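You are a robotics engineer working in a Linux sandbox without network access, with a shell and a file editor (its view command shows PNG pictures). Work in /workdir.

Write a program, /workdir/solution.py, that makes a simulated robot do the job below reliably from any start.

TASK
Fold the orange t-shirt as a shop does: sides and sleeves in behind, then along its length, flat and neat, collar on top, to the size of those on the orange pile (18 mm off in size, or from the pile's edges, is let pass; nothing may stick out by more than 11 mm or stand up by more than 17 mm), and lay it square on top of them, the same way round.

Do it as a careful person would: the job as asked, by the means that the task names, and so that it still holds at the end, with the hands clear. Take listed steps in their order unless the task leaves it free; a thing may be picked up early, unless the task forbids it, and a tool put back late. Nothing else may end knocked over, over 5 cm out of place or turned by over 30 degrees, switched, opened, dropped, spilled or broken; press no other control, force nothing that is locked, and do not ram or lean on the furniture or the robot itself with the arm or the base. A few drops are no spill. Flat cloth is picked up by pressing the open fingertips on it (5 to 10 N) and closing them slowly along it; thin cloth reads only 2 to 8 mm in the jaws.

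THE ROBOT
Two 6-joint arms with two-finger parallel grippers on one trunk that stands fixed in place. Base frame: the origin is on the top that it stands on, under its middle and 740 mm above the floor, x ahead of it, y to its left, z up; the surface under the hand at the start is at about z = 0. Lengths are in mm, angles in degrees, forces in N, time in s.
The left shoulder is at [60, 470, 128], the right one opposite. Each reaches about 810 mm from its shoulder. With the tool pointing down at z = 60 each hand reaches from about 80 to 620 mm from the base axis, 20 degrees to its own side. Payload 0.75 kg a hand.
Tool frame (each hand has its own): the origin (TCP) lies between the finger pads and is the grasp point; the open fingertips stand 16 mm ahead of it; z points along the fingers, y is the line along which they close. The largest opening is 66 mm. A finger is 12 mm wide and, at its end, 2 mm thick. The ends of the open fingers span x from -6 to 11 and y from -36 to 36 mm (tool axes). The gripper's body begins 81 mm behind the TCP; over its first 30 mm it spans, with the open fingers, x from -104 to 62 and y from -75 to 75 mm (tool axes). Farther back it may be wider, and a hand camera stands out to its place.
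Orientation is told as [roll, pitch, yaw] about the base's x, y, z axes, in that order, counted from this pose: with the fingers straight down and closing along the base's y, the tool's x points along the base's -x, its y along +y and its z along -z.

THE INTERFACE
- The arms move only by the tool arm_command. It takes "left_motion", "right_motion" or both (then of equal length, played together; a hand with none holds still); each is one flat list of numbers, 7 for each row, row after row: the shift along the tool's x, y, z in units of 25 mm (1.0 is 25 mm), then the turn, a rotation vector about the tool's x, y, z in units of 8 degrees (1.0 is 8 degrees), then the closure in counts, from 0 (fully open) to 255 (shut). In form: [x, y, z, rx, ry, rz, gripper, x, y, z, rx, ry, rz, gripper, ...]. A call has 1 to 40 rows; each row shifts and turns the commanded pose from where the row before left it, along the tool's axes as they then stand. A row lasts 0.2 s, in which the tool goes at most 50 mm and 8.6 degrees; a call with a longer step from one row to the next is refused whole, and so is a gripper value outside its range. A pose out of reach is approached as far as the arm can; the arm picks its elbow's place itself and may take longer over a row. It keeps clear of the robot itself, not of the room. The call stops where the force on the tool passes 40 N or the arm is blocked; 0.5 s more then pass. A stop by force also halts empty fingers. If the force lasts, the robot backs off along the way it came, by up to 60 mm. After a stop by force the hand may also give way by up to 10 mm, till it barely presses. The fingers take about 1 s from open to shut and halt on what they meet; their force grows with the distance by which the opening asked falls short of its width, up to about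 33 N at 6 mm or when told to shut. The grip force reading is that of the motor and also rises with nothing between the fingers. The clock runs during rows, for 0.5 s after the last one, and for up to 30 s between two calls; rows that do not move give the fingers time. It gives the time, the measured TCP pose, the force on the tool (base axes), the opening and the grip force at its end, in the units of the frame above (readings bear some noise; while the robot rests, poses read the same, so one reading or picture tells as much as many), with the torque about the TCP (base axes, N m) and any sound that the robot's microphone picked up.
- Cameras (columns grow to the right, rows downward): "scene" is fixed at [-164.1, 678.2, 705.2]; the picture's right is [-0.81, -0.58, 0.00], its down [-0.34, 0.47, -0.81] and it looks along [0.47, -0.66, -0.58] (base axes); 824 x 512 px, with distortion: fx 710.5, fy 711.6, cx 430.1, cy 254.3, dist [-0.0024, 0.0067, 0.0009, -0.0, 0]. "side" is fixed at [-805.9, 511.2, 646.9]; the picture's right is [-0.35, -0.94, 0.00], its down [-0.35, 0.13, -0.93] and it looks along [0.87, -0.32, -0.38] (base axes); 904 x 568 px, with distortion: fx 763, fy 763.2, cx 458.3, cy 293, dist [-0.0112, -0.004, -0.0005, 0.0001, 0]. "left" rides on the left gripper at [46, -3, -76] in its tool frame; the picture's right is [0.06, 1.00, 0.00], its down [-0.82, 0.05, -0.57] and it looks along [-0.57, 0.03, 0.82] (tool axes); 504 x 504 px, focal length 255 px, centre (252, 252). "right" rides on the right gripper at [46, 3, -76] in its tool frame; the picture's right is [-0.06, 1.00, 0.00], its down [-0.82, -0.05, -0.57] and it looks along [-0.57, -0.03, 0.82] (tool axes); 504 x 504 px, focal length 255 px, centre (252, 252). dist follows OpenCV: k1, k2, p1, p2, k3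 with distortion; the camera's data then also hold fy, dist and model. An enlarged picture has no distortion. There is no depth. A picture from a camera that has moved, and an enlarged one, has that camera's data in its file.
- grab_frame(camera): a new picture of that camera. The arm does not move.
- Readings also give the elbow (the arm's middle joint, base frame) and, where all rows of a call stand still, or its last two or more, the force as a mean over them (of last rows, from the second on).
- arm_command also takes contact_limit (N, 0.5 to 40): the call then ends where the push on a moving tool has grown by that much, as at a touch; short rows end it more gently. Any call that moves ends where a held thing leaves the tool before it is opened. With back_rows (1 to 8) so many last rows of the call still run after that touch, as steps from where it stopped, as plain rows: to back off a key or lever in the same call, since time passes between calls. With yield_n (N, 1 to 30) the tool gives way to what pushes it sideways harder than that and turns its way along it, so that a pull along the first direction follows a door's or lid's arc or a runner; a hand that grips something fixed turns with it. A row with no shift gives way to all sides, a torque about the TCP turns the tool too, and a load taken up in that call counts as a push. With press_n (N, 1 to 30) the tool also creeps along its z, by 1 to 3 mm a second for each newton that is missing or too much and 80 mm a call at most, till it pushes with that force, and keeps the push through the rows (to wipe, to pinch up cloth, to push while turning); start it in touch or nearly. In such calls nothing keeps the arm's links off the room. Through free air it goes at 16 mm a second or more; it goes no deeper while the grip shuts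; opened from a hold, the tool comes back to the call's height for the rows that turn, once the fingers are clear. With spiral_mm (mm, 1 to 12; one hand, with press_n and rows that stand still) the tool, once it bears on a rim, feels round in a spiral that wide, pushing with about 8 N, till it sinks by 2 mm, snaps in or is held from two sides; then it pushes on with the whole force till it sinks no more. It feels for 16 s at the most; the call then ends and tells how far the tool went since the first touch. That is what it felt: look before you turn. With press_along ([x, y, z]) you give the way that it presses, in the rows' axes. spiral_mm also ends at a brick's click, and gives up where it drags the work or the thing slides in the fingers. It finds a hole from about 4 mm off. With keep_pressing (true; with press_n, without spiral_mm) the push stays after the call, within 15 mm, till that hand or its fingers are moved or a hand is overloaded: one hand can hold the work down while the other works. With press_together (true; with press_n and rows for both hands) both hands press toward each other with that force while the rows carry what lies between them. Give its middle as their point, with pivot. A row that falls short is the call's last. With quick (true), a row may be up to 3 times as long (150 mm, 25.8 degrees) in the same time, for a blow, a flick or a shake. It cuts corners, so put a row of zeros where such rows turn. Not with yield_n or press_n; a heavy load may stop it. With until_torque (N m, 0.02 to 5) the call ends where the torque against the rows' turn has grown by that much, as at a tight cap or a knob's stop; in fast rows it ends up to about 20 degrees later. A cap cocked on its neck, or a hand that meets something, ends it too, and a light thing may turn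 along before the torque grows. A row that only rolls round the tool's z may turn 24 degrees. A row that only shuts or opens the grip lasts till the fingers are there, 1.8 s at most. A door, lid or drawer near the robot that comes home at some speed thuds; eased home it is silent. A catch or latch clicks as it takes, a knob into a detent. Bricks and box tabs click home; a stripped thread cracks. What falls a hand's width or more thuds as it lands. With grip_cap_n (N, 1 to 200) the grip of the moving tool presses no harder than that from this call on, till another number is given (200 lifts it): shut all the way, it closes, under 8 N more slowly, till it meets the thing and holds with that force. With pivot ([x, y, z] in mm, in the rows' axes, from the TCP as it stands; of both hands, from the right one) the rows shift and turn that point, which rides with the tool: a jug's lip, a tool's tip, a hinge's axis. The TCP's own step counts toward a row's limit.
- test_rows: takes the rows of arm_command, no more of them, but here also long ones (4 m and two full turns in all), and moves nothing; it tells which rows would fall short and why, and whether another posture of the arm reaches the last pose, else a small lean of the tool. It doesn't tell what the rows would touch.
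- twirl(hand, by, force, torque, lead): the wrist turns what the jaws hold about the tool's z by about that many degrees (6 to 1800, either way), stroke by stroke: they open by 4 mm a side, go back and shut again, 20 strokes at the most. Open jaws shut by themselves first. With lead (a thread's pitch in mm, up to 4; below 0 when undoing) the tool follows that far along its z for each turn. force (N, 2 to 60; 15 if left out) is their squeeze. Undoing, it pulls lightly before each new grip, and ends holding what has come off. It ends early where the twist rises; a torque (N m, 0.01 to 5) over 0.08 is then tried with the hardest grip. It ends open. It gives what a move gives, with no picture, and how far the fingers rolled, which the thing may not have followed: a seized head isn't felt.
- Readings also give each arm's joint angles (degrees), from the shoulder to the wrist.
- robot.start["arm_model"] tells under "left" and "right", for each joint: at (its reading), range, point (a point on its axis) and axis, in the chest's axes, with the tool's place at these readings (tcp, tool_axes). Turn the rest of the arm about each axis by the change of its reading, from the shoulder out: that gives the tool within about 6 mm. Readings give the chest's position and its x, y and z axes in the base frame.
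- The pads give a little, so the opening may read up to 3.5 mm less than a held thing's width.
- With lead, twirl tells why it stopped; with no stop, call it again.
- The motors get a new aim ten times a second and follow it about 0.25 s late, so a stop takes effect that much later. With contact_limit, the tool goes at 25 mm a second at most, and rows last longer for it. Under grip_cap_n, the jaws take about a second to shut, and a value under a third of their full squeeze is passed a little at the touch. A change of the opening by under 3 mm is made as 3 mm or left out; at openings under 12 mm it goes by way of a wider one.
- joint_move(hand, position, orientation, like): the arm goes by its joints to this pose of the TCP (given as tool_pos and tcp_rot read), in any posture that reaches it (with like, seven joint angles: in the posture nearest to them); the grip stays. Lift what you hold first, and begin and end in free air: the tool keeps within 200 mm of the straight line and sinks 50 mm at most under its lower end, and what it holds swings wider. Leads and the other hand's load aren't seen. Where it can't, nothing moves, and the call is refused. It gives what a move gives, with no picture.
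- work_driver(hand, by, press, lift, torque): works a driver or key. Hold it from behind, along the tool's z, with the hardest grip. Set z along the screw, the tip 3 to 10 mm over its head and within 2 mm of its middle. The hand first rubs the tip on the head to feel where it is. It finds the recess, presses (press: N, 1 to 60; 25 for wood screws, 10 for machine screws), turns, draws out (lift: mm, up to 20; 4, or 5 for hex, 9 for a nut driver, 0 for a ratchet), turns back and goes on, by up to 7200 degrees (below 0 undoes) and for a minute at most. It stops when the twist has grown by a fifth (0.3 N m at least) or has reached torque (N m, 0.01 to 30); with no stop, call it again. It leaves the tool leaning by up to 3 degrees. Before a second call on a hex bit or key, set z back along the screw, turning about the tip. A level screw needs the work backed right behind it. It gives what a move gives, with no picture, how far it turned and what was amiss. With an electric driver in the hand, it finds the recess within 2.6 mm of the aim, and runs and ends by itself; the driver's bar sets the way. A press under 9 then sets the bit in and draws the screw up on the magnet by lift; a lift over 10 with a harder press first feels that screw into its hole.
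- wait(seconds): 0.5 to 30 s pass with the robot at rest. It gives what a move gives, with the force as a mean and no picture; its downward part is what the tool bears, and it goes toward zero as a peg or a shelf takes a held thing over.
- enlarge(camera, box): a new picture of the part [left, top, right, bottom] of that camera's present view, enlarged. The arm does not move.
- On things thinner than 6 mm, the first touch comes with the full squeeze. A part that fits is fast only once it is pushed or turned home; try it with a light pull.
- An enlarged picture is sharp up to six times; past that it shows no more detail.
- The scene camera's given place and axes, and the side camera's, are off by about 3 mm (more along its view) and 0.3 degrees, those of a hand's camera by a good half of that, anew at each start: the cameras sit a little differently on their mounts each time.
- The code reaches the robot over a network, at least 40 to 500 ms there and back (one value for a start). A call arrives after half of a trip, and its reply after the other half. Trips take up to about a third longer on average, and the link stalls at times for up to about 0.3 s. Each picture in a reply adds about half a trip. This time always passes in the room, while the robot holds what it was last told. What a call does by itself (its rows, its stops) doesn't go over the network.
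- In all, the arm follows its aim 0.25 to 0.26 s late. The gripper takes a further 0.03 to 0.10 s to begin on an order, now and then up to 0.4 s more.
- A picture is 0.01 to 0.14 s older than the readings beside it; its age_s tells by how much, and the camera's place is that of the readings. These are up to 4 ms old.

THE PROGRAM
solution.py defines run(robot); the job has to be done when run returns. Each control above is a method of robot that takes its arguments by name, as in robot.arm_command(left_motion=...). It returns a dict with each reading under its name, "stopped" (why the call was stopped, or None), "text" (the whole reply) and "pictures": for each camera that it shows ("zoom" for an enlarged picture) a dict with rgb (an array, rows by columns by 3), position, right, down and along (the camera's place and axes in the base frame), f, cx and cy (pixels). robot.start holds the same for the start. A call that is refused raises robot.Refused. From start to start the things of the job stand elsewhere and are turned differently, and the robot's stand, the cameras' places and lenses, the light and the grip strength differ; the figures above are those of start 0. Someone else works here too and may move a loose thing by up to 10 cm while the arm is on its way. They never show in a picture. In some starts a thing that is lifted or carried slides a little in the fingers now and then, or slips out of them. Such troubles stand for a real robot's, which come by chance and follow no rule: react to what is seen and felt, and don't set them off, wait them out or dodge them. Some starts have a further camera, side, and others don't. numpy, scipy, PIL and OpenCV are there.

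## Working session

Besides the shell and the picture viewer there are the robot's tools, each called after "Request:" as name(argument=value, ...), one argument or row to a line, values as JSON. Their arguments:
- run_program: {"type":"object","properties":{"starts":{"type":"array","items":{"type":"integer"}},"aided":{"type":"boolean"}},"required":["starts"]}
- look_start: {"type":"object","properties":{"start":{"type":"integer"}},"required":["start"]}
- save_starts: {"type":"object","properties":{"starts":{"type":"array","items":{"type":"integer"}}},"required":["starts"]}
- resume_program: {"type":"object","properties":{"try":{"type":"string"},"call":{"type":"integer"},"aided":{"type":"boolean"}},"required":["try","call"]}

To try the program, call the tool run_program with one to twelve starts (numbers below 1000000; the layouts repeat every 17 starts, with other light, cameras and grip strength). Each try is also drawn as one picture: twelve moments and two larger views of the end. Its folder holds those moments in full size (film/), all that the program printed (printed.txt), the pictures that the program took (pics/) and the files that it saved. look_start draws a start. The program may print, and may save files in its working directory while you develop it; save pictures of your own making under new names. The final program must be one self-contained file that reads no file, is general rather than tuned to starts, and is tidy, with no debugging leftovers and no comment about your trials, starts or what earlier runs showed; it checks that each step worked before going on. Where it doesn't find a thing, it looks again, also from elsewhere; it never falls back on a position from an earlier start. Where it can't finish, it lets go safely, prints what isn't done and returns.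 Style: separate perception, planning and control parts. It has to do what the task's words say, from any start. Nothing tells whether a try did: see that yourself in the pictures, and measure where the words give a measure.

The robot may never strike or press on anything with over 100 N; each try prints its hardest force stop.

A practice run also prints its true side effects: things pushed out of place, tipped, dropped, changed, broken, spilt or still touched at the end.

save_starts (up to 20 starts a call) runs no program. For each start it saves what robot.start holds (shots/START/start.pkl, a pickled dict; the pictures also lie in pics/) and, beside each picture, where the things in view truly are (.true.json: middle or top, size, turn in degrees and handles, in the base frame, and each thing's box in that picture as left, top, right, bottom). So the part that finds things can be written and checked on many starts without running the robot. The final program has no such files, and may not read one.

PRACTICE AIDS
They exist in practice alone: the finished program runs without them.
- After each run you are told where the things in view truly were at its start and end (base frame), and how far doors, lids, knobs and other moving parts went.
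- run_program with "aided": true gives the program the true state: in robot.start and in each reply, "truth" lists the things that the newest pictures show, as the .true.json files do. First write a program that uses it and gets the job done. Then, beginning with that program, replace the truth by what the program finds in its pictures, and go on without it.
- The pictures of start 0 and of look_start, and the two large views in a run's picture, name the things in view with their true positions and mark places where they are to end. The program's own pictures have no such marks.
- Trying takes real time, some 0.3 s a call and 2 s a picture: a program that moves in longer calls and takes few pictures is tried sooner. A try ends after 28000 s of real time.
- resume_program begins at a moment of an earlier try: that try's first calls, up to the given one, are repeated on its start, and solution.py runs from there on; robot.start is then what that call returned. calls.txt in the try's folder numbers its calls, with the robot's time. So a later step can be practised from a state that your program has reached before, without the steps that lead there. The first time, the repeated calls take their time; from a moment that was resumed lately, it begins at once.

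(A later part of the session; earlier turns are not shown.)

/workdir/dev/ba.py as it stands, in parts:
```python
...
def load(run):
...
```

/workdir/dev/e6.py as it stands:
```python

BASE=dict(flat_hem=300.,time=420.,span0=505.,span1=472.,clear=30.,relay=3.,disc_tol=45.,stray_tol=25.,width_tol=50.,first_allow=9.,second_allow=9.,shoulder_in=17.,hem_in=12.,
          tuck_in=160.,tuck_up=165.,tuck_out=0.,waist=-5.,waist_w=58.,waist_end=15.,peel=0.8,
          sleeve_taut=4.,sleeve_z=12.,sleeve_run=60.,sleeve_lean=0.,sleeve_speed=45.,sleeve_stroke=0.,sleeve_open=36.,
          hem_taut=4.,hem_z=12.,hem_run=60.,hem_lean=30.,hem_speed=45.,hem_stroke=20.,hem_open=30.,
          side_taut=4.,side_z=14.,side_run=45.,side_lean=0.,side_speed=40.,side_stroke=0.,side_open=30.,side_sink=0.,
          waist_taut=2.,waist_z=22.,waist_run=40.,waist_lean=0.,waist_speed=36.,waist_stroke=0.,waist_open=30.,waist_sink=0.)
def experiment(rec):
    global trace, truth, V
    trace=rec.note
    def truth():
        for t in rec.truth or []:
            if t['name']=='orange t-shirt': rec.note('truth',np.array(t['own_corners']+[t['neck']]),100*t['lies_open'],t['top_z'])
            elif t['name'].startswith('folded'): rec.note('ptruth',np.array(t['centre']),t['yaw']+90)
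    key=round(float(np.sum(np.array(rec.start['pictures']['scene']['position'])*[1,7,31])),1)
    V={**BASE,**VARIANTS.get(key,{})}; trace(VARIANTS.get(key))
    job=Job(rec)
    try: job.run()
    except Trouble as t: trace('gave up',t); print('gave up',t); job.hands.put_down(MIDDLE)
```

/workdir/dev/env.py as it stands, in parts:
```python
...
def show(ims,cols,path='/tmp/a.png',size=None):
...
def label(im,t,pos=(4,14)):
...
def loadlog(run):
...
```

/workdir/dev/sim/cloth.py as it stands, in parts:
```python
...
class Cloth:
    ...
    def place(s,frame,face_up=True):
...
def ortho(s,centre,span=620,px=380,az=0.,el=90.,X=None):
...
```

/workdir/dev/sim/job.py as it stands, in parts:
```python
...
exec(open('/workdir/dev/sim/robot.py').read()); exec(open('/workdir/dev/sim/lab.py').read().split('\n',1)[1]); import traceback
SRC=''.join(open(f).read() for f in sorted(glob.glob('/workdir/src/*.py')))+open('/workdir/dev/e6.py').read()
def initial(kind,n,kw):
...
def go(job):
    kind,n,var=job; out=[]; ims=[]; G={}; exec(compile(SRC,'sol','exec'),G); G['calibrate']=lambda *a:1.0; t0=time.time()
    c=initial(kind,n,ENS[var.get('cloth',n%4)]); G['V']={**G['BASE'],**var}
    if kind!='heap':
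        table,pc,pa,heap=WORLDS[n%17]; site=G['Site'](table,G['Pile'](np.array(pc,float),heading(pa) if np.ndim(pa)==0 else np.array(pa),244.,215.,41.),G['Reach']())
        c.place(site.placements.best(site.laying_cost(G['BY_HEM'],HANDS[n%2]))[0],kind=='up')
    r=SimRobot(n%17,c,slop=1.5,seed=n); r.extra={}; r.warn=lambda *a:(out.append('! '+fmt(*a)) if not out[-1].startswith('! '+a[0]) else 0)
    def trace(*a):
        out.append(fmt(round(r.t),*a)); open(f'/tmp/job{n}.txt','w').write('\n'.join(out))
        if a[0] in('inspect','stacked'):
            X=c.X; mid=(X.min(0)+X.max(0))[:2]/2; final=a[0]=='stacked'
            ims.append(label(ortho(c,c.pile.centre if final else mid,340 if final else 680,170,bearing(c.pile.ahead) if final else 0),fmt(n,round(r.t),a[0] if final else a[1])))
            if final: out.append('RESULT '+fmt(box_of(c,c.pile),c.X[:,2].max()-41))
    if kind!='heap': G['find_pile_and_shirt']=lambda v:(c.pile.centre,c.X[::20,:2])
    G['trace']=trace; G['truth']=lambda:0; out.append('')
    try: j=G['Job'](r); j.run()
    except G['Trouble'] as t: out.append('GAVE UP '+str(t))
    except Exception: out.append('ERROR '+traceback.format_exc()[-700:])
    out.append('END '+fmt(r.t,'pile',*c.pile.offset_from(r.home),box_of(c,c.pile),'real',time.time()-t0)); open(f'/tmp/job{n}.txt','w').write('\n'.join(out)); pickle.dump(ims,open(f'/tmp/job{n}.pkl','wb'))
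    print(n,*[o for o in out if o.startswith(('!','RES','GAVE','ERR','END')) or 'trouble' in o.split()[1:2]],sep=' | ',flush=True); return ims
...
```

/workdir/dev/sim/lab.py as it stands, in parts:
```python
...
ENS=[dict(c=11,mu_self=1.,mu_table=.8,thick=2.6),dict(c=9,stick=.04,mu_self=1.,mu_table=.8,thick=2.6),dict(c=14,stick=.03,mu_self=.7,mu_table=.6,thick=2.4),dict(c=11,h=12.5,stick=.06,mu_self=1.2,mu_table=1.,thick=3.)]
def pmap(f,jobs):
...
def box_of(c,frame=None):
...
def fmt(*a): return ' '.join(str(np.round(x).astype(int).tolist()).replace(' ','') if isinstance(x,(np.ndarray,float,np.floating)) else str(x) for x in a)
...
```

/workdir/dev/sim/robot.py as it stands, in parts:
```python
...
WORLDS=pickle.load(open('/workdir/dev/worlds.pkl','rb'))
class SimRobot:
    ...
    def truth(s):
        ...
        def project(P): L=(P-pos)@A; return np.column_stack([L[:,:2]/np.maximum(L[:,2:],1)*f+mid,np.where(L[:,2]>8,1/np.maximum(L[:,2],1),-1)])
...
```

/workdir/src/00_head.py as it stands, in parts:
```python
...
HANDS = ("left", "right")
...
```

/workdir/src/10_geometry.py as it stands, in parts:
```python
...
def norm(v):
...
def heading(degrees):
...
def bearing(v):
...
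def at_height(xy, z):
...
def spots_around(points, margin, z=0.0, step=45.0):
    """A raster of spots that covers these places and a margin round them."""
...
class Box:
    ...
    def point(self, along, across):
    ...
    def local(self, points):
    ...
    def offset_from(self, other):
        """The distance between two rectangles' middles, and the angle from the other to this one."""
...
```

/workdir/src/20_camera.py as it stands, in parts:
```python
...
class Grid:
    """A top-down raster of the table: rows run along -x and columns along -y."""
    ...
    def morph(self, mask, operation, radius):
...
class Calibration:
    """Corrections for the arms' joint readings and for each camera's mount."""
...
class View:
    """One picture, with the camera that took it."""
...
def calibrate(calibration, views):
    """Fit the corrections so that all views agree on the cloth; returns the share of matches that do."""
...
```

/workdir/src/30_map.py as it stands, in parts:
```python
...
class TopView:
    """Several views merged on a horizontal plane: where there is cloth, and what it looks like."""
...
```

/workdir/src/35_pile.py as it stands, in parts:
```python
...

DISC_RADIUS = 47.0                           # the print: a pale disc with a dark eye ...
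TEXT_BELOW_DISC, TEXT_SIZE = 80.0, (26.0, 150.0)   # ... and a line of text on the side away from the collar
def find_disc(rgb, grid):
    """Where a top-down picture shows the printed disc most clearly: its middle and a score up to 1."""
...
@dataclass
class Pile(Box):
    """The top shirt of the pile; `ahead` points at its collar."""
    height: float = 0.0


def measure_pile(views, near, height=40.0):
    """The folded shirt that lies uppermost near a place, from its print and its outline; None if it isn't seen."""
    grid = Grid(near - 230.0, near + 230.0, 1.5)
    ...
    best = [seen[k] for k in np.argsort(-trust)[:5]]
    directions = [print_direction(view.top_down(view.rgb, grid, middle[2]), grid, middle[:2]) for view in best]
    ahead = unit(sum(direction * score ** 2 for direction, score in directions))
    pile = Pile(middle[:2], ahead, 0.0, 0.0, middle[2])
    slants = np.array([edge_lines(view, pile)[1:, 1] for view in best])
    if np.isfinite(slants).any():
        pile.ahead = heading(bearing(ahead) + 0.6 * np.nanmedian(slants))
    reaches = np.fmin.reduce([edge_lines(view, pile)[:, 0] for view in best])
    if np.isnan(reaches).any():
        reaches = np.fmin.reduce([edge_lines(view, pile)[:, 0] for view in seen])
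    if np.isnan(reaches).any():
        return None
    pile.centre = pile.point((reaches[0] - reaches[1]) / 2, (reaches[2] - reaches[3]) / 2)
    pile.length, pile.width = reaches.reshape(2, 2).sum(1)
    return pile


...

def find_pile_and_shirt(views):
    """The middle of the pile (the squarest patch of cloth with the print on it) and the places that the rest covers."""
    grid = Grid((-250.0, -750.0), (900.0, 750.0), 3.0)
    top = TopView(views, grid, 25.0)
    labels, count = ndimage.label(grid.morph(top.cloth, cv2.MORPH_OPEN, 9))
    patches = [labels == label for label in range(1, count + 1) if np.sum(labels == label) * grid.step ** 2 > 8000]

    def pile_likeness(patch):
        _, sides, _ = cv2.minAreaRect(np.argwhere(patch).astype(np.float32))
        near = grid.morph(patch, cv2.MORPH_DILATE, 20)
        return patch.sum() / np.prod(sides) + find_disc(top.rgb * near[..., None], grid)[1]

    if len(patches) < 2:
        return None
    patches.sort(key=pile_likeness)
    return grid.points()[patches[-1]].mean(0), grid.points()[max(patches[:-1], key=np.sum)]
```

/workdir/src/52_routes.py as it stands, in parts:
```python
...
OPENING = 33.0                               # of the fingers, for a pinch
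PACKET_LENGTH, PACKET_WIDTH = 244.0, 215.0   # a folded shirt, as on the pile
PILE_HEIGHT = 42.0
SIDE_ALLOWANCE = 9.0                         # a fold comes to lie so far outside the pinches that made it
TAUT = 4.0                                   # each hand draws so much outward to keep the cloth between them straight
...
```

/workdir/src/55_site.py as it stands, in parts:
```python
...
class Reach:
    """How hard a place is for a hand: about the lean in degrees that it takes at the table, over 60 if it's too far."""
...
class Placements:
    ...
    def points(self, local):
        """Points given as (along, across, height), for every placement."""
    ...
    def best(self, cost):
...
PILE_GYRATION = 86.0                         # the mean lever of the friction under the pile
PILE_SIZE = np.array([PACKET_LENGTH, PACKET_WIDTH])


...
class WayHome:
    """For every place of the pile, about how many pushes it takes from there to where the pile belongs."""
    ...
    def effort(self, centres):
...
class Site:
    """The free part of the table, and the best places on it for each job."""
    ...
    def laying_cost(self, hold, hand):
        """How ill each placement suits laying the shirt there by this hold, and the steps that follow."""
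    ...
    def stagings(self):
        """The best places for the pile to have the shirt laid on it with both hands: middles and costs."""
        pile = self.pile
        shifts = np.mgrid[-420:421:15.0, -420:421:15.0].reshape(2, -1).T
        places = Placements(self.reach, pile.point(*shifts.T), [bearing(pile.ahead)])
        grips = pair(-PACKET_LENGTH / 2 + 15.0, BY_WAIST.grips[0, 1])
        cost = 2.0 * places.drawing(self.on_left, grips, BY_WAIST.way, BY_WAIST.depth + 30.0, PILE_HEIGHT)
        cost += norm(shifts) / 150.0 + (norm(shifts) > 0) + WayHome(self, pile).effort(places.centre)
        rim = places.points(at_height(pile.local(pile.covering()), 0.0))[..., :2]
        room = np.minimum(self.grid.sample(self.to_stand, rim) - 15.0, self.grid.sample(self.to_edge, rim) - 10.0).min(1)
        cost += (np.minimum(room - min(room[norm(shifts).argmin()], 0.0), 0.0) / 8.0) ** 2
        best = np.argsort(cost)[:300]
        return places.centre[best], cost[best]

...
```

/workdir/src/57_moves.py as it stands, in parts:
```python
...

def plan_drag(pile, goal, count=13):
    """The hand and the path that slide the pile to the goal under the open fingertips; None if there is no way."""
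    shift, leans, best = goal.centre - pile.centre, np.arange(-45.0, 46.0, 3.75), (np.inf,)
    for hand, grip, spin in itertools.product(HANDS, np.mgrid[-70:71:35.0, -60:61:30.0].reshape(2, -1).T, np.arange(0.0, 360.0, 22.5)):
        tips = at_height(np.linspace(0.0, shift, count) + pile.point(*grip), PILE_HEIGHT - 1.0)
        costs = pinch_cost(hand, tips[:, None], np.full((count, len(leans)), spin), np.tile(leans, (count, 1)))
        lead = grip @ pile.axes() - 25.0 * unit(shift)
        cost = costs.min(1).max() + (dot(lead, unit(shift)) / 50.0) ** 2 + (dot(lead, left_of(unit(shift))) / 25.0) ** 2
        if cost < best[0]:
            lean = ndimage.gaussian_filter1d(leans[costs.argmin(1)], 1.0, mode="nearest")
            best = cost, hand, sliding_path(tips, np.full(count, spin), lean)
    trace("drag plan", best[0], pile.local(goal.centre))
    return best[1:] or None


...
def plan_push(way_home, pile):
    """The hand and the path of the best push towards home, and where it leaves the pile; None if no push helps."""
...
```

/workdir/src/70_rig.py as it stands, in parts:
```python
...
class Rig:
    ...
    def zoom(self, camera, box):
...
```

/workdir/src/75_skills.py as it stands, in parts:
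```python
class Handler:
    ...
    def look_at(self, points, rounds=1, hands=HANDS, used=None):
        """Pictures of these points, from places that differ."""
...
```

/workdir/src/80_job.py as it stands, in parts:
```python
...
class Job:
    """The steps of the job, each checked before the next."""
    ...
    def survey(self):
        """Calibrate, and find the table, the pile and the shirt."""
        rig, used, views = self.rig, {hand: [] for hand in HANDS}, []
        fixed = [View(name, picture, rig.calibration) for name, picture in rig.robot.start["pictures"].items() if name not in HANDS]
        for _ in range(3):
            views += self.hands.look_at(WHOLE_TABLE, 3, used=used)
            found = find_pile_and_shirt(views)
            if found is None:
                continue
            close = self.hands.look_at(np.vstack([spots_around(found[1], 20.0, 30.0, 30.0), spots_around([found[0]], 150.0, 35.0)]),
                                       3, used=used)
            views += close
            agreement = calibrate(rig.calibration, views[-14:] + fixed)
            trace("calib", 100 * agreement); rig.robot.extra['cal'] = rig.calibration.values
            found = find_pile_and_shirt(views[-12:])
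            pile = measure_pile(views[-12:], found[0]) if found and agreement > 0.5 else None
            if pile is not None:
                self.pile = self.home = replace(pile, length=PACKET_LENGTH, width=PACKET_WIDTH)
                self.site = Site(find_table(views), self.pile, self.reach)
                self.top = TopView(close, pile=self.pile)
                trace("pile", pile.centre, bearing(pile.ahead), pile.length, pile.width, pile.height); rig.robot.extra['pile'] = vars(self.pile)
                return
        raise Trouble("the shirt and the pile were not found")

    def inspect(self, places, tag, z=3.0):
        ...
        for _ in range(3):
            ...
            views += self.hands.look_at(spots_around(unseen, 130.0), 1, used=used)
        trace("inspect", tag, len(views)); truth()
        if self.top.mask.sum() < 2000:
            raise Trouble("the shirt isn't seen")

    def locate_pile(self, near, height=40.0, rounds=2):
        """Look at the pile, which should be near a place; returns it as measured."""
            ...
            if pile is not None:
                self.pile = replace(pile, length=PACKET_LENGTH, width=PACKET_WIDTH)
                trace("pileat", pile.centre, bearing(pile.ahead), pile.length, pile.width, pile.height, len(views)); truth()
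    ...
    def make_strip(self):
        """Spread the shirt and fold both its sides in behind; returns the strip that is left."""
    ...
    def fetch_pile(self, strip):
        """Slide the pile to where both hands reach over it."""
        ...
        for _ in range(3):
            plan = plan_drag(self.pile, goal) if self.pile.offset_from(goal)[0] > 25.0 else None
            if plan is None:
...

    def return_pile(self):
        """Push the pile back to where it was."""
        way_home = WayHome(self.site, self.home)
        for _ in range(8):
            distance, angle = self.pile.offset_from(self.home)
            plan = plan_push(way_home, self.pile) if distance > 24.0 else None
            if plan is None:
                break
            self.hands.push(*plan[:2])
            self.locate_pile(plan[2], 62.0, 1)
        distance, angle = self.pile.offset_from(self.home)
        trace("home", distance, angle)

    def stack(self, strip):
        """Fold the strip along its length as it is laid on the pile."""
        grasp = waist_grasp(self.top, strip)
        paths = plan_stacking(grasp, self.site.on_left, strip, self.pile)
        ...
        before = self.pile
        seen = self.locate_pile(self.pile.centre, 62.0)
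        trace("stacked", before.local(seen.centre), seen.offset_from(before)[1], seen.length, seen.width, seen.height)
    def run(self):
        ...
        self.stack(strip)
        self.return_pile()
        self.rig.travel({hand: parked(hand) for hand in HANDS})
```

View /tmp/a.png

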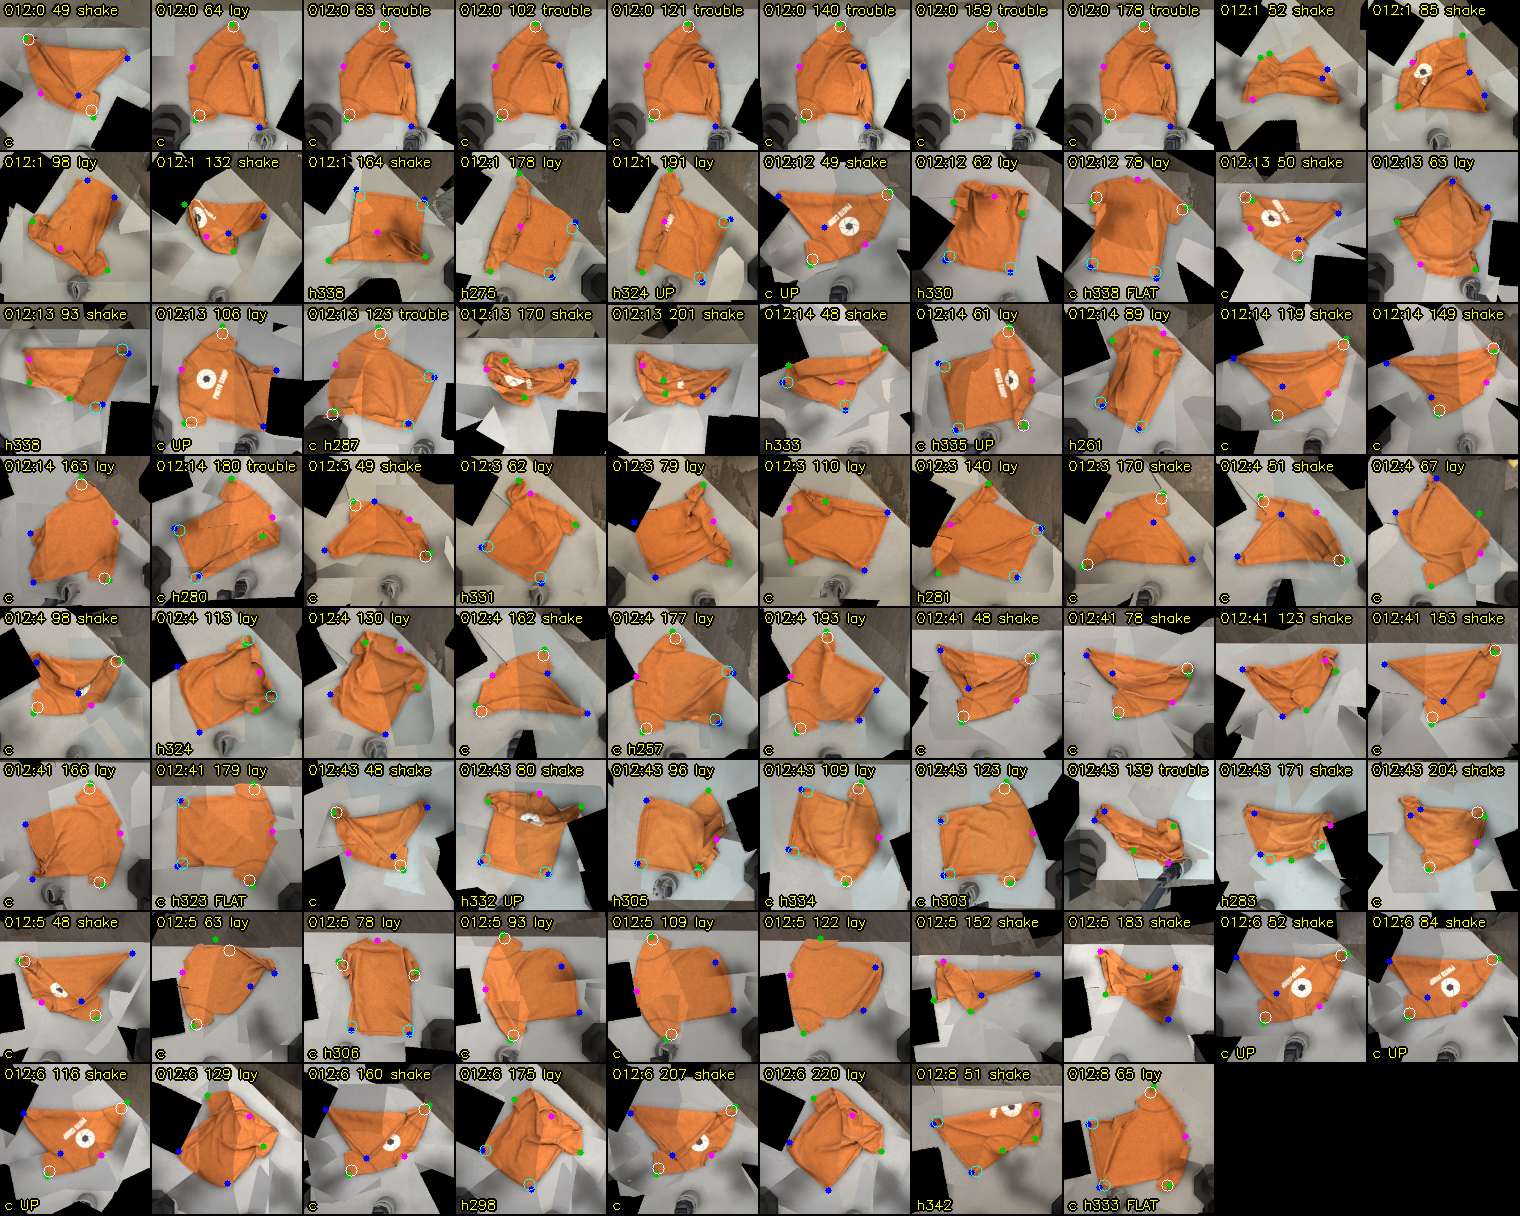

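```bash
cd /workdir; export OMP_NUM_THREADS=1; python3 - <<'E'
p='src/35_pile.py'; s=open(p).read()
s=s.replace('''    if np.isnan(reaches).any():
        return None
    pile.centre = pile.point((reaches[0] - reaches[1]) / 2, (reaches[2] - reaches[3]) / 2)
    pile.length, pile.width = reaches.reshape(2, 2).sum(1)
    return pile
''','''    offsets = (reaches.reshape(2, 2) - PILE_SIZE[:, None] / 2) * [1, -1]
    if np.isnan(offsets).all(1).any():
        return None
    pile.centre = pile.point(*np.nanmean(offsets, 1))
    pile.length, pile.width = reaches.reshape(2, 2).sum(1)
    return pile
''')
s=s[:s.index("def find_pile_and_shirt")]+'''def cloth_in_view(views):
    """The places that any cloth covers, and the middles of the two clearest printed discs on it."""
    grid = Grid((-250.0, -750.0), (900.0, 750.0), 3.0)
    top = TopView(views, grid, 30.0)
    cloth, discs = grid.morph(top.cloth, cv2.MORPH_OPEN, 12), []
    rgb = top.rgb * grid.morph(cloth, cv2.MORPH_DILATE, 20)[..., None]
    for _ in range(2):
        disc, score = find_disc(rgb, grid)
        if score > 0.2:
            discs.append(disc)
            rgb[norm(grid.points() - disc) < 110.0] = 0
    return grid.points()[cloth], discs


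def find_pile(views):
    """The printed patch of cloth that has the size and the height of the pile; None if there is none."""
    def misfit(pile):
        return np.nan_to_num(np.abs([pile.length, pile.width] - PILE_SIZE), nan=12.0).sum() + abs(pile.height - PILE_HEIGHT)

    piles = [pile for disc in cloth_in_view(views)[1] if (pile := measure_pile(views, disc)) and misfit(pile) < 45.0]
    return min(piles, key=misfit, default=None)
'''
s=s.replace('''DISC_RADIUS = 47.0 ''','''PACKET_LENGTH, PACKET_WIDTH = PILE_SIZE = np.array([244.0, 215.0])      # a folded shirt, as on the pile
PILE_HEIGHT, LOADED_HEIGHT = 42.0, 62.0      # of the pile without and with the new shirt
DISC_RADIUS = 47.0 ''')
s=s.replace('''class Pile(Box):
    """The top shirt of the pile; `ahead` points at its collar."""
    height: float = 0.0
''','''class Pile(Box):
    """The top shirt of the pile; `ahead` points at its collar."""
    height: float = 0.0

    def regular(self):
        return replace(self, length=PACKET_LENGTH, width=PACKET_WIDTH)
''')
open(p,'w').write(s)
p='src/52_routes.py'; s=open(p).read()
s=s.replace('''PACKET_LENGTH, PACKET_WIDTH = 244.0, 215.0   # a folded shirt, as on the pile
PILE_HEIGHT = 42.0
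''','')
open(p,'w').write(s)
p='src/55_site.py'; s=open(p).read()
s=s.replace("PILE_SIZE = np.array([PACKET_LENGTH, PACKET_WIDTH])\n","")
s=s.replace("WayHome(self, pile).effort(places.centre)","np.minimum(WayHome(self, pile).effort(places.centre), V['push_cap'])")
open(p,'w').write(s)
p='src/57_moves.py'; s=open(p).read()
s=s.replace("def plan_drag(pile, goal, count=13):","def plan_drag(pile, goal, height, count=13):").replace("pile.point(*grip), PILE_HEIGHT - 1.0)","pile.point(*grip), height)")
open(p,'w').write(s)
p='src/80_job.py'; s=open(p).read()
a=s.index("            found = find_pile_and_shirt(views)"); b=s.index("                self.site = Site(find_table")
s=s[:a]+'''            cloth = cloth_in_view(views)[0]
            if len(cloth) < 100:
                continue
            close = self.hands.look_at(spots_around(cloth, 25.0, 30.0, 35.0), 3, used=used)
            views += close
            agreement = calibrate(rig.calibration, views[-14:] + fixed)
            trace("calib", 100 * agreement); rig.robot.extra['cal'] = rig.calibration.values
            pile = find_pile(views[-12:]) if agreement > 0.5 else None
            if pile is not None:
                self.pile = self.home = pile.regular()
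'''+s[b:]
s=s.replace("self.pile = replace(pile, length=PACKET_LENGTH, width=PACKET_WIDTH)","self.pile = pile.regular()")
s=s.replace("plan_drag(self.pile, goal) if","plan_drag(self.pile, goal, PILE_HEIGHT - 1.0) if")
a=s.index("    def return_pile"); b=s.index("        distance, angle = self.pile.offset_from(self.home)\n        trace")
s=s[:a]+'''    def return_pile(self):
        """Bring the pile back to where it was."""
        way_home = WayHome(self.site, self.home)
        for _ in range(6):
            if self.pile.offset_from(self.home)[0] < 24.0:
                break
            push = plan_push(way_home, self.pile) if V['back'] == 'push' else None
            drag = None if push else plan_drag(self.pile, self.home, V['drag_z'])
            if push:
                self.hands.push(*push[:2])
            elif drag:
                self.hands.drag(*drag)
            else:
                break
            self.locate_pile(push[2] if push else self.home.centre, LOADED_HEIGHT); DEV_look(self, 'back')
'''+s[b:]
s=s.replace("seen = self.locate_pile(self.pile.centre, 62.0)","seen = self.locate_pile(self.pile.centre, LOADED_HEIGHT); DEV_look(self, 'stacked')")
s=s.replace('''        self.return_pile()
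''','''        DEV_more(self)
        self.return_pile()
''')
s=s.replace('''        trace("inspect", tag, len(views)); truth()
''','''        trace("inspect", tag, len(views)); truth(); DEV_zoom(self, tag)
''')
open(p,'w').write(s)
p='dev/sim/job.py'; s=open(p).read()
s=s.replace("    if kind!='heap': G['find_pile_and_shirt']=lambda v:(c.pile.centre,c.X[::20,:2])\n","    G['DEV_zoom']=G['DEV_look']=lambda *a:0\n")
open(p,'w').write(s)
E
grep -n "def zoom" -B2 -A4 src/70_rig.py; python3 - <<'E'
exec(open('/workdir/dev/tops.py').read().split("if __name__")[0])
for run in sorted(glob.glob('/workdir/runs/012*')):
    L,X=loadlog(run.split('/')[-1]); c=Calibration(L[0][2]); c.values=X['cal']; views=[]
    for n,k,o in L[1:]:
        if n=='grab_frame': views.append(View(k['camera'],list(o['pictures'].values())[0],c))
        if n=='note' and o.startswith('pile'): break
    t=time.time(); D=cloth_in_view(views[-12:])[1]; p=find_pile(views[-12:])
    print(run[-7:],len(D),p and (p.centre-X['pile']['centre'],p.length,p.width,round(p.height)),p and p.local(min(D,key=lambda d:norm(d-p.centre))),[m and (m.length,m.width,round(m.height)) for m in (measure_pile(views[-12:],d) for d in D)],round(time.time()-t))
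E
```

```text
46-        return View(camera, self.robot.grab_frame(camera=camera)["pictures"][camera], self.calibration)
47-
48:    def zoom(self, camera, box):
49-        reply = self.robot.enlarge(camera=camera, box=[int(edge) for edge in box])
50-        return View(camera, reply["pictures"]["zoom"], self.calibration)
51-
52-    def send(self, rows, **options):
_start0 2 (array([ 0.3, -0.3]), np.float64(234.0), np.float64(211.0), 35) [-9.7  4.6] [(np.float64(234.0), np.float64(211.0), 35), None] 2
_start1 1 (array([-0.5,  0.2]), np.float64(236.0), np.float64(209.0), 34) [-13.   6.] [(np.float64(236.0), np.float64(209.0), 34)] 2
start12 1 (array([ 0.1, -0.3]), np.float64(236.0), np.float64(208.0), 35) [-11.4   8.3] [(np.float64(236.0), np.float64(208.0), 35)] 2
start13 1 (array([-0.5, -0. ]), np.float64(234.0), np.float64(206.0), 35) [-9.2 10.7] [(np.float64(234.0), np.float64(206.0), 35)] 2
start14 1 (array([0.2, 0.1]), np.float64(231.0), np.float64(210.0), 38) [-9.5  9.9] [(np.float64(231.0), np.float64(210.0), 38)] 2
_start3 1 (array([0.2, 0.7]), np.float64(239.0), np.float64(210.0), 32) [-13.8   6.1] [(np.float64(239.0), np.float64(210.0), 32)] 2
_start4 1 (array([-0.3,  0.2]), np.float64(234.0), np.float64(210.0), 35) [-11.5   5.4] [(np.float64(234.0), np.float64(210.0), 35)] 2
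start41 1 (array([0.4, 0.4]), np.float64(235.0), np.float64(209.0), 37) [-11.6   9.1] [(np.float64(235.0), np.float64(209.0), 37)] 2
start43 1 (array([-0.8, -0.2]), np.float64(231.0), np.float64(207.0), 38) [-6.6  8.7] [(np.float64(231.0), np.float64(207.0), 38)] 2
_start5 1 (array([ 0.3, -0.1]), np.float64(234.0), np.float64(208.0), 36) [-12.5   5.9] [(np.float64(234.0), np.float64(208.0), 36)] 2
_start6 2 (array([ 0.6, -0.2]), np.float64(241.0), np.float64(207.0), 30) [-12.2   6.3] [(np.float64(241.0), np.float64(207.0), 30), None] 2
_start8 1 (array([0. , 0.1]), np.float64(234.0), np.float64(205.4), 34) [-10.3   9.5] [(np.float64(234.0), np.float64(205.4), 34)] 2
```

```bash
cd /workdir; export OMP_NUM_THREADS=1; grep -h "^# truth\|^# inspect" runs/012_start12/trace.txt | cut -c1-150; grep -h "^# truth\|^# inspect" runs/012_start8/trace.txt | cut -c1-150;  python3 dev/zoom.py 560 510 012_start12:78,strip,final,onpile,folded,half 012_start8:65,strip 012_start41:179; ls runs/012_start12 runs/012_start12/film
```

```text
# truth [[87.0, -213.0, 2.0], [284.0, -26.0, 9.0], [217.0, -59.0, 1.0], [-41.0, -325.0, 67.0], [49.0, -159.0, 2.0]] 40.0 93.0
# truth [[429.0, 256.0, 2.0], [523.0, 402.0, 67.0], [350.0, 136.0, 1.0], [221.0, -19.0, 3.0], [253.0, 117.0, 8.0]] 45.0 86.0
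# inspect shake 4
# truth [[280.0, 97.0, 2.0], [433.0, 319.0, 3.0], [100.0, 162.0, 7.0], [455.0, -225.0, 5.0], [201.0, -104.0, 2.0]] 69.0 33.0
# inspect lay 4
# truth [[146.0, -4.0, 3.0], [207.0, 311.0, 10.0], [485.0, 272.0, 8.0], [430.0, -63.0, 18.0], [515.0, 71.0, 6.0]] 76.0 39.0
# inspect lay 4
# truth [[141.0, -33.0, 2.0], [194.0, 288.0, 3.0], [511.0, 283.0, 1.0], [484.0, -183.0, 7.0], [622.0, 58.0, 2.0]] 94.0 30.0
# inspect first 4
# truth [[33.0, 263.0, 27.0], [228.0, 362.0, 7.0], [495.0, 81.0, 6.0], [238.0, -38.0, 17.0], [297.0, -121.0, 2.0]] 76.0 36.0
# inspect strip 4
# truth [[40.0, 264.0, 30.0], [215.0, 332.0, 13.0], [203.0, -20.0, 15.0], [211.0, -54.0, 9.0], [279.0, -132.0, 2.0]] 53.0 42.0
# inspect packet 4
# truth [[79.0, 252.0, 20.0], [243.0, 303.0, 7.0], [195.0, 139.0, 11.0], [94.0, 105.0, 15.0], [138.0, 242.0, 19.0]] 30.0 43.0
# inspect slid 4
# truth [[282.0, 116.0, 19.0], [405.0, 229.0, 7.0], [438.0, 61.0, 11.0], [361.0, -14.0, 16.0], [341.0, 134.0, 12.0]] 29.0 44.0
# inspect slid 4
# truth [[292.0, 97.0, 19.0], [407.0, 218.0, 6.0], [449.0, 54.0, 10.0], [377.0, -26.0, 16.0], [346.0, 120.0, 6.0]] 30.0 42.0
# inspect mid 2
# truth [[290.0, 128.0, 20.0], [405.0, 226.0, 32.0], [446.0, 74.0, 10.0], [370.0, 0.0, 16.0], [346.0, 147.0, 16.0]] 30.0 56.0
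# inspect final 10
# truth [[230.0, 454.0, 52.0], [338.0, 581.0, 52.0], [393.0, 421.0, 51.0], [326.0, 337.0, 35.0], [285.0, 477.0, 47.0]] 29.0 81.0
# truth [[318.0, -340.0, 2.0], [329.0, -62.0, 2.0], [297.0, -139.0, 1.0], [408.0, -471.0, 79.0], [265.0, -297.0, 2.0]] 35.0 109.0
# truth [[362.0, 225.0, 15.0], [582.0, 323.0, 60.0], [375.0, 75.0, 25.0], [379.0, 30.0, 1.0], [241.0, -9.0, 2.0]] 38.0 76.0
# inspect shake 4
# truth [[252.0, 20.0, 2.0], [487.0, 207.0, 5.0], [361.0, -130.0, 6.0], [415.0, -285.0, 1.0], [539.0, -293.0, 16.0]] 61.0 35.0
# inspect lay 4
# truth [[50.0, 89.0, 7.0], [352.0, 144.0, 7.0], [535.0, -171.0, 15.0], [56.0, -248.0, 1.0], [297.0, -326.0, 2.0]] 92.0 26.0
# inspect first 4
# truth [[456.0, 261.0, 2.0], [648.0, 182.0, 16.0], [407.0, -81.0, 9.0], [180.0, 57.0, 13.0], [334.0, -168.0, 2.0]] 75.0 38.0
# inspect strip 4
# truth [[475.0, 241.0, 21.0], [645.0, 184.0, 15.0], [399.0, -78.0, 9.0], [440.0, -100.0, 18.0], [324.0, -161.0, 2.0]] 50.0 40.0
# inspect strip 4
# truth [[472.0, 235.0, 21.0], [641.0, 179.0, 15.0], [398.0, -84.0, 8.0], [438.0, -105.0, 19.0], [324.0, -165.0, 2.0]] 51.0 41.0
# inspect strip 4
# truth [[457.0, 151.0, 22.0], [621.0, 84.0, 15.0], [360.0, -166.0, 8.0], [398.0, -188.0, 19.0], [281.0, -243.0, 2.0]] 50.0 41.0
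runs/012_start12:
calls.txt
film
film.png
log.pkl
pics
printed.txt
solution.py
trace.txt

runs/012_start12/film:
00_0s.png
01_19s.png
02_45s.png
03_68s.png
04_93s.png
05_118s.png
06_156s.png
07_187s.png
08_223s.png
09_265s.png
10_299s.png
11_334s.png
```

View /tmp/a.png

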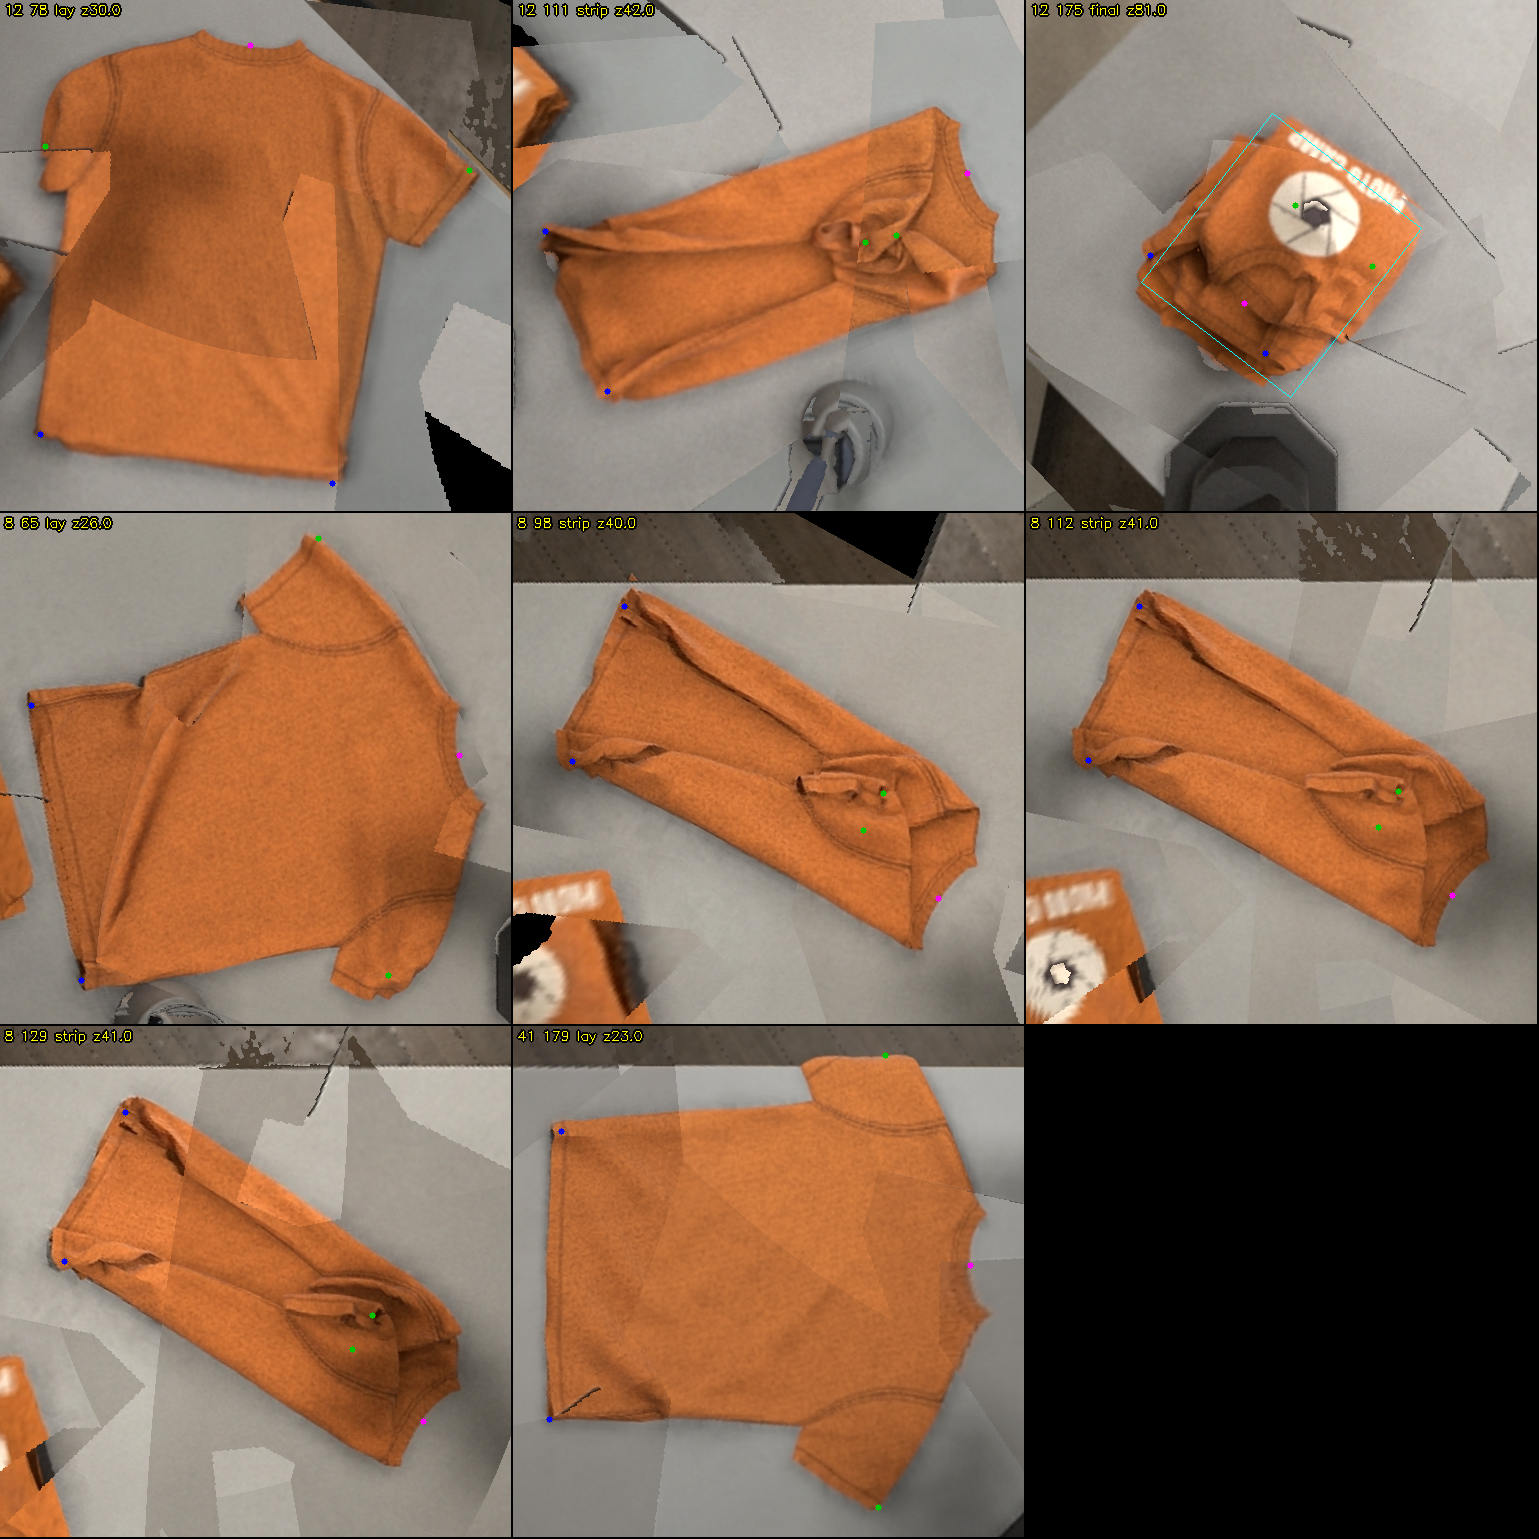

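```bash
cd /workdir; export OMP_NUM_THREADS=1; python3 - <<'E'
p='dev/e6.py'; s=open(p).read()
s=s.replace("first_allow=9.,second_allow=9.,","first_allow=7.,second_allow=7.,push_cap=2.,back='drag',drag_z=54.,")
s=s.replace("def experiment(rec):",'''def DEV_zoom(job,tag,centre=None,half=300.):
    if tag not in('first','strip','stacked','back'): return
    rig=job.rig
    if centre is None: P=job.top.grid.points()[job.top.mask]; centre=(P.min(0)+P.max(0))/2
    for name,pic in rig.robot.start['pictures'].items():
        if name in HANDS: continue
        v=View(name,pic,rig.calibration); px=v.project(np.vstack([at_height(centre+heading(np.arange(0,360,30.))*half,z) for z in(0.,70.)])); H,W=v.rgb.shape[:2]
        lo,hi=np.maximum(px.min(0),0),np.minimum(px.max(0),[W,H])
        if (hi-lo>40).all():
            try: rig.zoom(name,[*lo,*hi])
            except Exception as e: trace('zoom refused',e)
    trace('zoomed',tag); truth()
def DEV_look(job,tag): DEV_zoom(job,tag,job.pile.centre,185.)
def DEV_more(job): pass
def experiment(rec):''')
open(p,'w').write(s)
p='dev/sim/job.py'; s=open(p).read()
s=s.replace("        if a[0] in('inspect','stacked'):","        if a[0]=='stack': pickle.dump((c,r.P,r.gap,r.slop,j.pile,j.top.mask,a),open(f'/tmp/prestack{n}.pkl','wb')); c.film=[c.t+2.,0.45]\n        if a[0]=='stacked': pickle.dump((c,c.film[2:]),open(f'/tmp/film{n}.pkl','wb')); c.film=None\n        if a[0] in('inspect','stacked'):")
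open(p,'w').write(s)
E
time timeout 570 python3 dev/sim/job.py up 0 1 6 9 11 14 2>&1 | cut -c1-400
```

```text
<string>:9: RuntimeWarning: invalid value encountered in cast
<string>:9: RuntimeWarning: invalid value encountered in cast
0 | ERROR Traceback (most recent call last):
  File "/workdir/dev/sim/job.py", line 27, in go
    try: j=G['Job'](r); j.run()
                        ~~~~~^^
  File "sol", line 2238, in run
  File "sol", line 2228, in stack
  File "/workdir/dev/sim/job.py", line 19, in trace
    if a[0]=='stack': pickle.dump((c,r.P,r.gap,r.slop,j.pile,j.top.mask,a),open(f'/tmp/prestack{n}.pkl','wb')); c.film=[c.t+2.,0.45]
                      ~~~~~~~~~~~^^^^^^^^^^^^^^^^^^^^^^^^^^^^^^^^^^^^^^^^^^^^^^^^^^^^^^^^^^^^^^^^^^^^^^^^^^^^^
_pickle.PicklingError: Can't pickle <class 'Pile'>: attribute lookup Pile on builtins failed
 | END 102 pile 101 0 [-128,364,71,521] real 31
1 | ERROR Traceback (most recent call last):
  File "/workdir/dev/sim/job.py", line 27, in go
    try: j=G['Job'](r); j.run()
                        ~~~~~^^
  File "sol", line 2238, in run
  File "sol", line 2228, in stack
  File "/workdir/dev/sim/job.py", line 19, in trace
    if a[0]=='stack': pickle.dump((c,r.P,r.gap,r.slop,j.pile,j.top.mask,a),open(f'/tmp/prestack{n}.pkl','wb')); c.film=[c.t+2.,0.45]
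                      ~~~~~~~~~~~^^^^^^^^^^^^^^^^^^^^^^^^^^^^^^^^^^^^^^^^^^^^^^^^^^^^^^^^^^^^^^^^^^^^^^^^^^^^^
_pickle.PicklingError: Can't pickle <class 'Pile'>: attribute lookup Pile on builtins failed
 | END 98 pile 70 0 [-120,353,84,561] real 32
6 | ERROR Traceback (most recent call last):
  File "/workdir/dev/sim/job.py", line 27, in go
    try: j=G['Job'](r); j.run()
                        ~~~~~^^
  File "sol", line 2238, in run
  File "sol", line 2228, in stack
  File "/workdir/dev/sim/job.py", line 19, in trace
    if a[0]=='stack': pickle.dump((c,r.P,r.gap,r.slop,j.pile,j.top.mask,a),open(f'/tmp/prestack{n}.pkl','wb')); c.film=[c.t+2.,0.45]
                      ~~~~~~~~~~~^^^^^^^^^^^^^^^^^^^^^^^^^^^^^^^^^^^^^^^^^^^^^^^^^^^^^^^^^^^^^^^^^^^^^^^^^^^^^
_pickle.PicklingError: Can't pickle <class 'Pile'>: attribute lookup Pile on builtins failed
 | END 100 pile 250 0 [-82,409,32,479] real 32
9 | ERROR Traceback (most recent call last):
  File "/workdir/dev/sim/job.py", line 27, in go
    try: j=G['Job'](r); j.run()
                        ~~~~~^^
  File "sol", line 2238, in run
  File "sol", line 2228, in stack
  File "/workdir/dev/sim/job.py", line 19, in trace
    if a[0]=='stack': pickle.dump((c,r.P,r.gap,r.slop,j.pile,j.top.mask,a),open(f'/tmp/prestack{n}.pkl','wb')); c.film=[c.t+2.,0.45]
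                      ~~~~~~~~~~~^^^^^^^^^^^^^^^^^^^^^^^^^^^^^^^^^^^^^^^^^^^^^^^^^^^^^^^^^^^^^^^^^^^^^^^^^^^^^
_pickle.PicklingError: Can't pickle <class 'Pile'>: attribute lookup Pile on builtins failed
 | END 97 pile 228 0 [-272,233,121,529] real 32
14 | ERROR Traceback (most recent call last):
  File "/workdir/dev/sim/job.py", line 27, in go
    try: j=G['Job'](r); j.run()
                        ~~~~~^^
  File "sol", line 2238, in run
  File "sol", line 2228, in stack
  File "/workdir/dev/sim/job.py", line 19, in trace
    if a[0]=='stack': pickle.dump((c,r.P,r.gap,r.slop,j.pile,j.top.mask,a),open(f'/tmp/prestack{n}.pkl','wb')); c.film=[c.t+2.,0.45]
                      ~~~~~~~~~~~^^^^^^^^^^^^^^^^^^^^^^^^^^^^^^^^^^^^^^^^^^^^^^^^^^^^^^^^^^^^^^^^^^^^^^^^^^^^^
_pickle.PicklingError: Can't pickle <class 'Pile'>: attribute lookup Pile on builtins failed
 | END 103 pile 294 0 [-215,295,101,448] real 37
11 | 125 trouble the right hand holds no cloth | GAVE UP the shirt isn't seen | END 154 pile 0 0 [465,503,62,103] real 405
real	7m48.660s
user	9m15.624s
sys	0m10.933s
```

View /tmp/a.png

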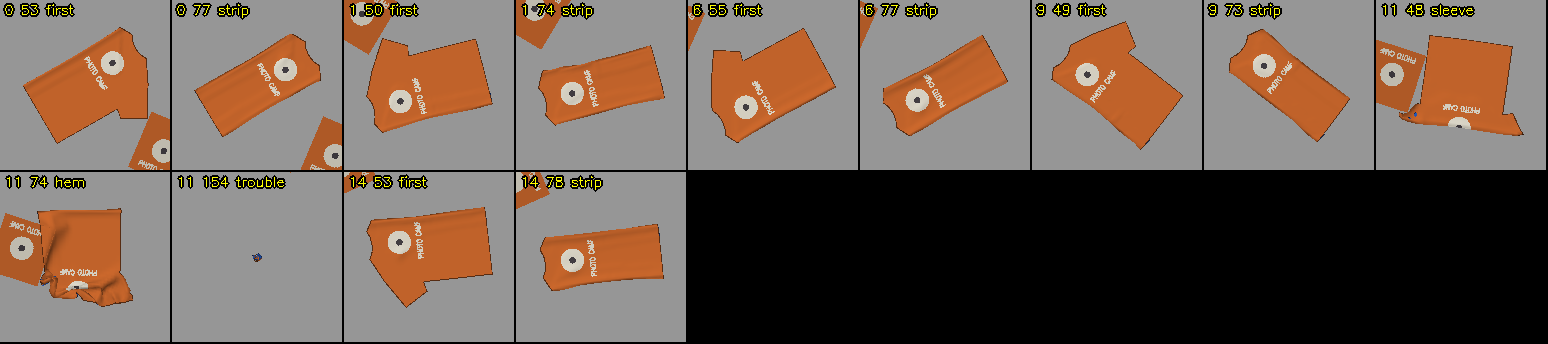

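```bash
cd /workdir; export OMP_NUM_THREADS=1; python3 - <<'E'
p='dev/sim/job.py'; s=open(p).read()
a=s.index("        if a[0]=='stack':"); b=s.index("        if a[0] in('inspect','stacked'):"); s=s[:a]+"        if time.time()-t0>150: raise RuntimeError('slow')\n"+s[b:]
open(p,'w').write(s)
E
cat > dev/sim/stack.py <<'E'
# usage: VARS="[dict,...]" stack.py layouts : branch at the last fold
exec(open('/workdir/dev/sim/robot.py').read()); exec(open('/workdir/dev/sim/lab.py').read().split('\n',1)[1]); exec(open('/workdir/dev/e6.py').read()); import traceback
trace=truth=DEV_zoom=DEV_look=lambda *a:0; calibrate=lambda *a:1.0; V=dict(BASE)
def prepared(n):
    f=f'/tmp/pre{n}.pkl'
    if not os.path.exists(f):
        c=Cloth(**ENS[n%4]); table,pc,pa,heap=WORLDS[n%17]; site=Site(table,Pile(np.array(pc,float),heading(pa) if np.ndim(pa)==0 else np.array(pa),244.,215.,41.),Reach())
        c.place(site.placements.best(site.laying_cost(BY_HEM,HANDS[n%2]))[0],True); r=SimRobot(n%17,c,slop=1.5,seed=n); r.extra={}; j=Job(r); j.survey(); strip=j.make_strip(); j.fetch_pile(strip); j.top.views=None
        pickle.dump((r,j,strip),open(f,'wb'))
    return pickle.load(open(f,'rb'))
def go(job):
    n,var=job; V.clear(); V.update(BASE); r,j,strip=prepared(n); V.update(var); c=r.c; c.film=[c.t+1.5,0.4]; j.locate_pile=lambda *a:j.pile
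    try: j.stack(strip)
    except Trouble as t: print(n,var,t); return []
    print(n,var,fmt(box_of(c,c.pile),c.X[:,2].max()-41),flush=True); az=bearing(c.pile.ahead); film=c.film[2:]
    ims=[label(ortho(c,c.pile.centre,330,190,az),fmt(n,*var.values()))]
    if os.environ.get('FILM'):
        for X in [film[k] for k in np.linspace(0,len(film)-2,15).astype(int)]:
            g=X[norm(c.P-[0,58]).argmin()]-X[norm(c.P-[0,-58]).argmin()]; ims.append(ortho(c,X.mean(0),420,190,bearing(g)+35,15,X))
    return ims
if __name__=='__main__':
    N=[int(n) for n in sys.argv[1:]]; pmap(lambda n:0,[]) if 0 else 0
    def prep(n): prepared(n); return 0
    pmap(prep,N); R=pmap(go,[(n,v) for v in eval(os.environ.get('VARS','[{}]')) for n in N]); show(sum(R,[]),8 if os.environ.get('FILM') else len(N))
E
time FILM=1 timeout 570 python3 dev/sim/stack.py 6 14 0 2>&1 | cut -c1-300 | tail
```

```text
6 {} [-128,124,-116,123] 48
14 {} [-147,118,-134,111] 35
0 {} [-122,123,-107,118] 34
real	1m14.687s
user	1m50.832s
sys	0m5.890s
```

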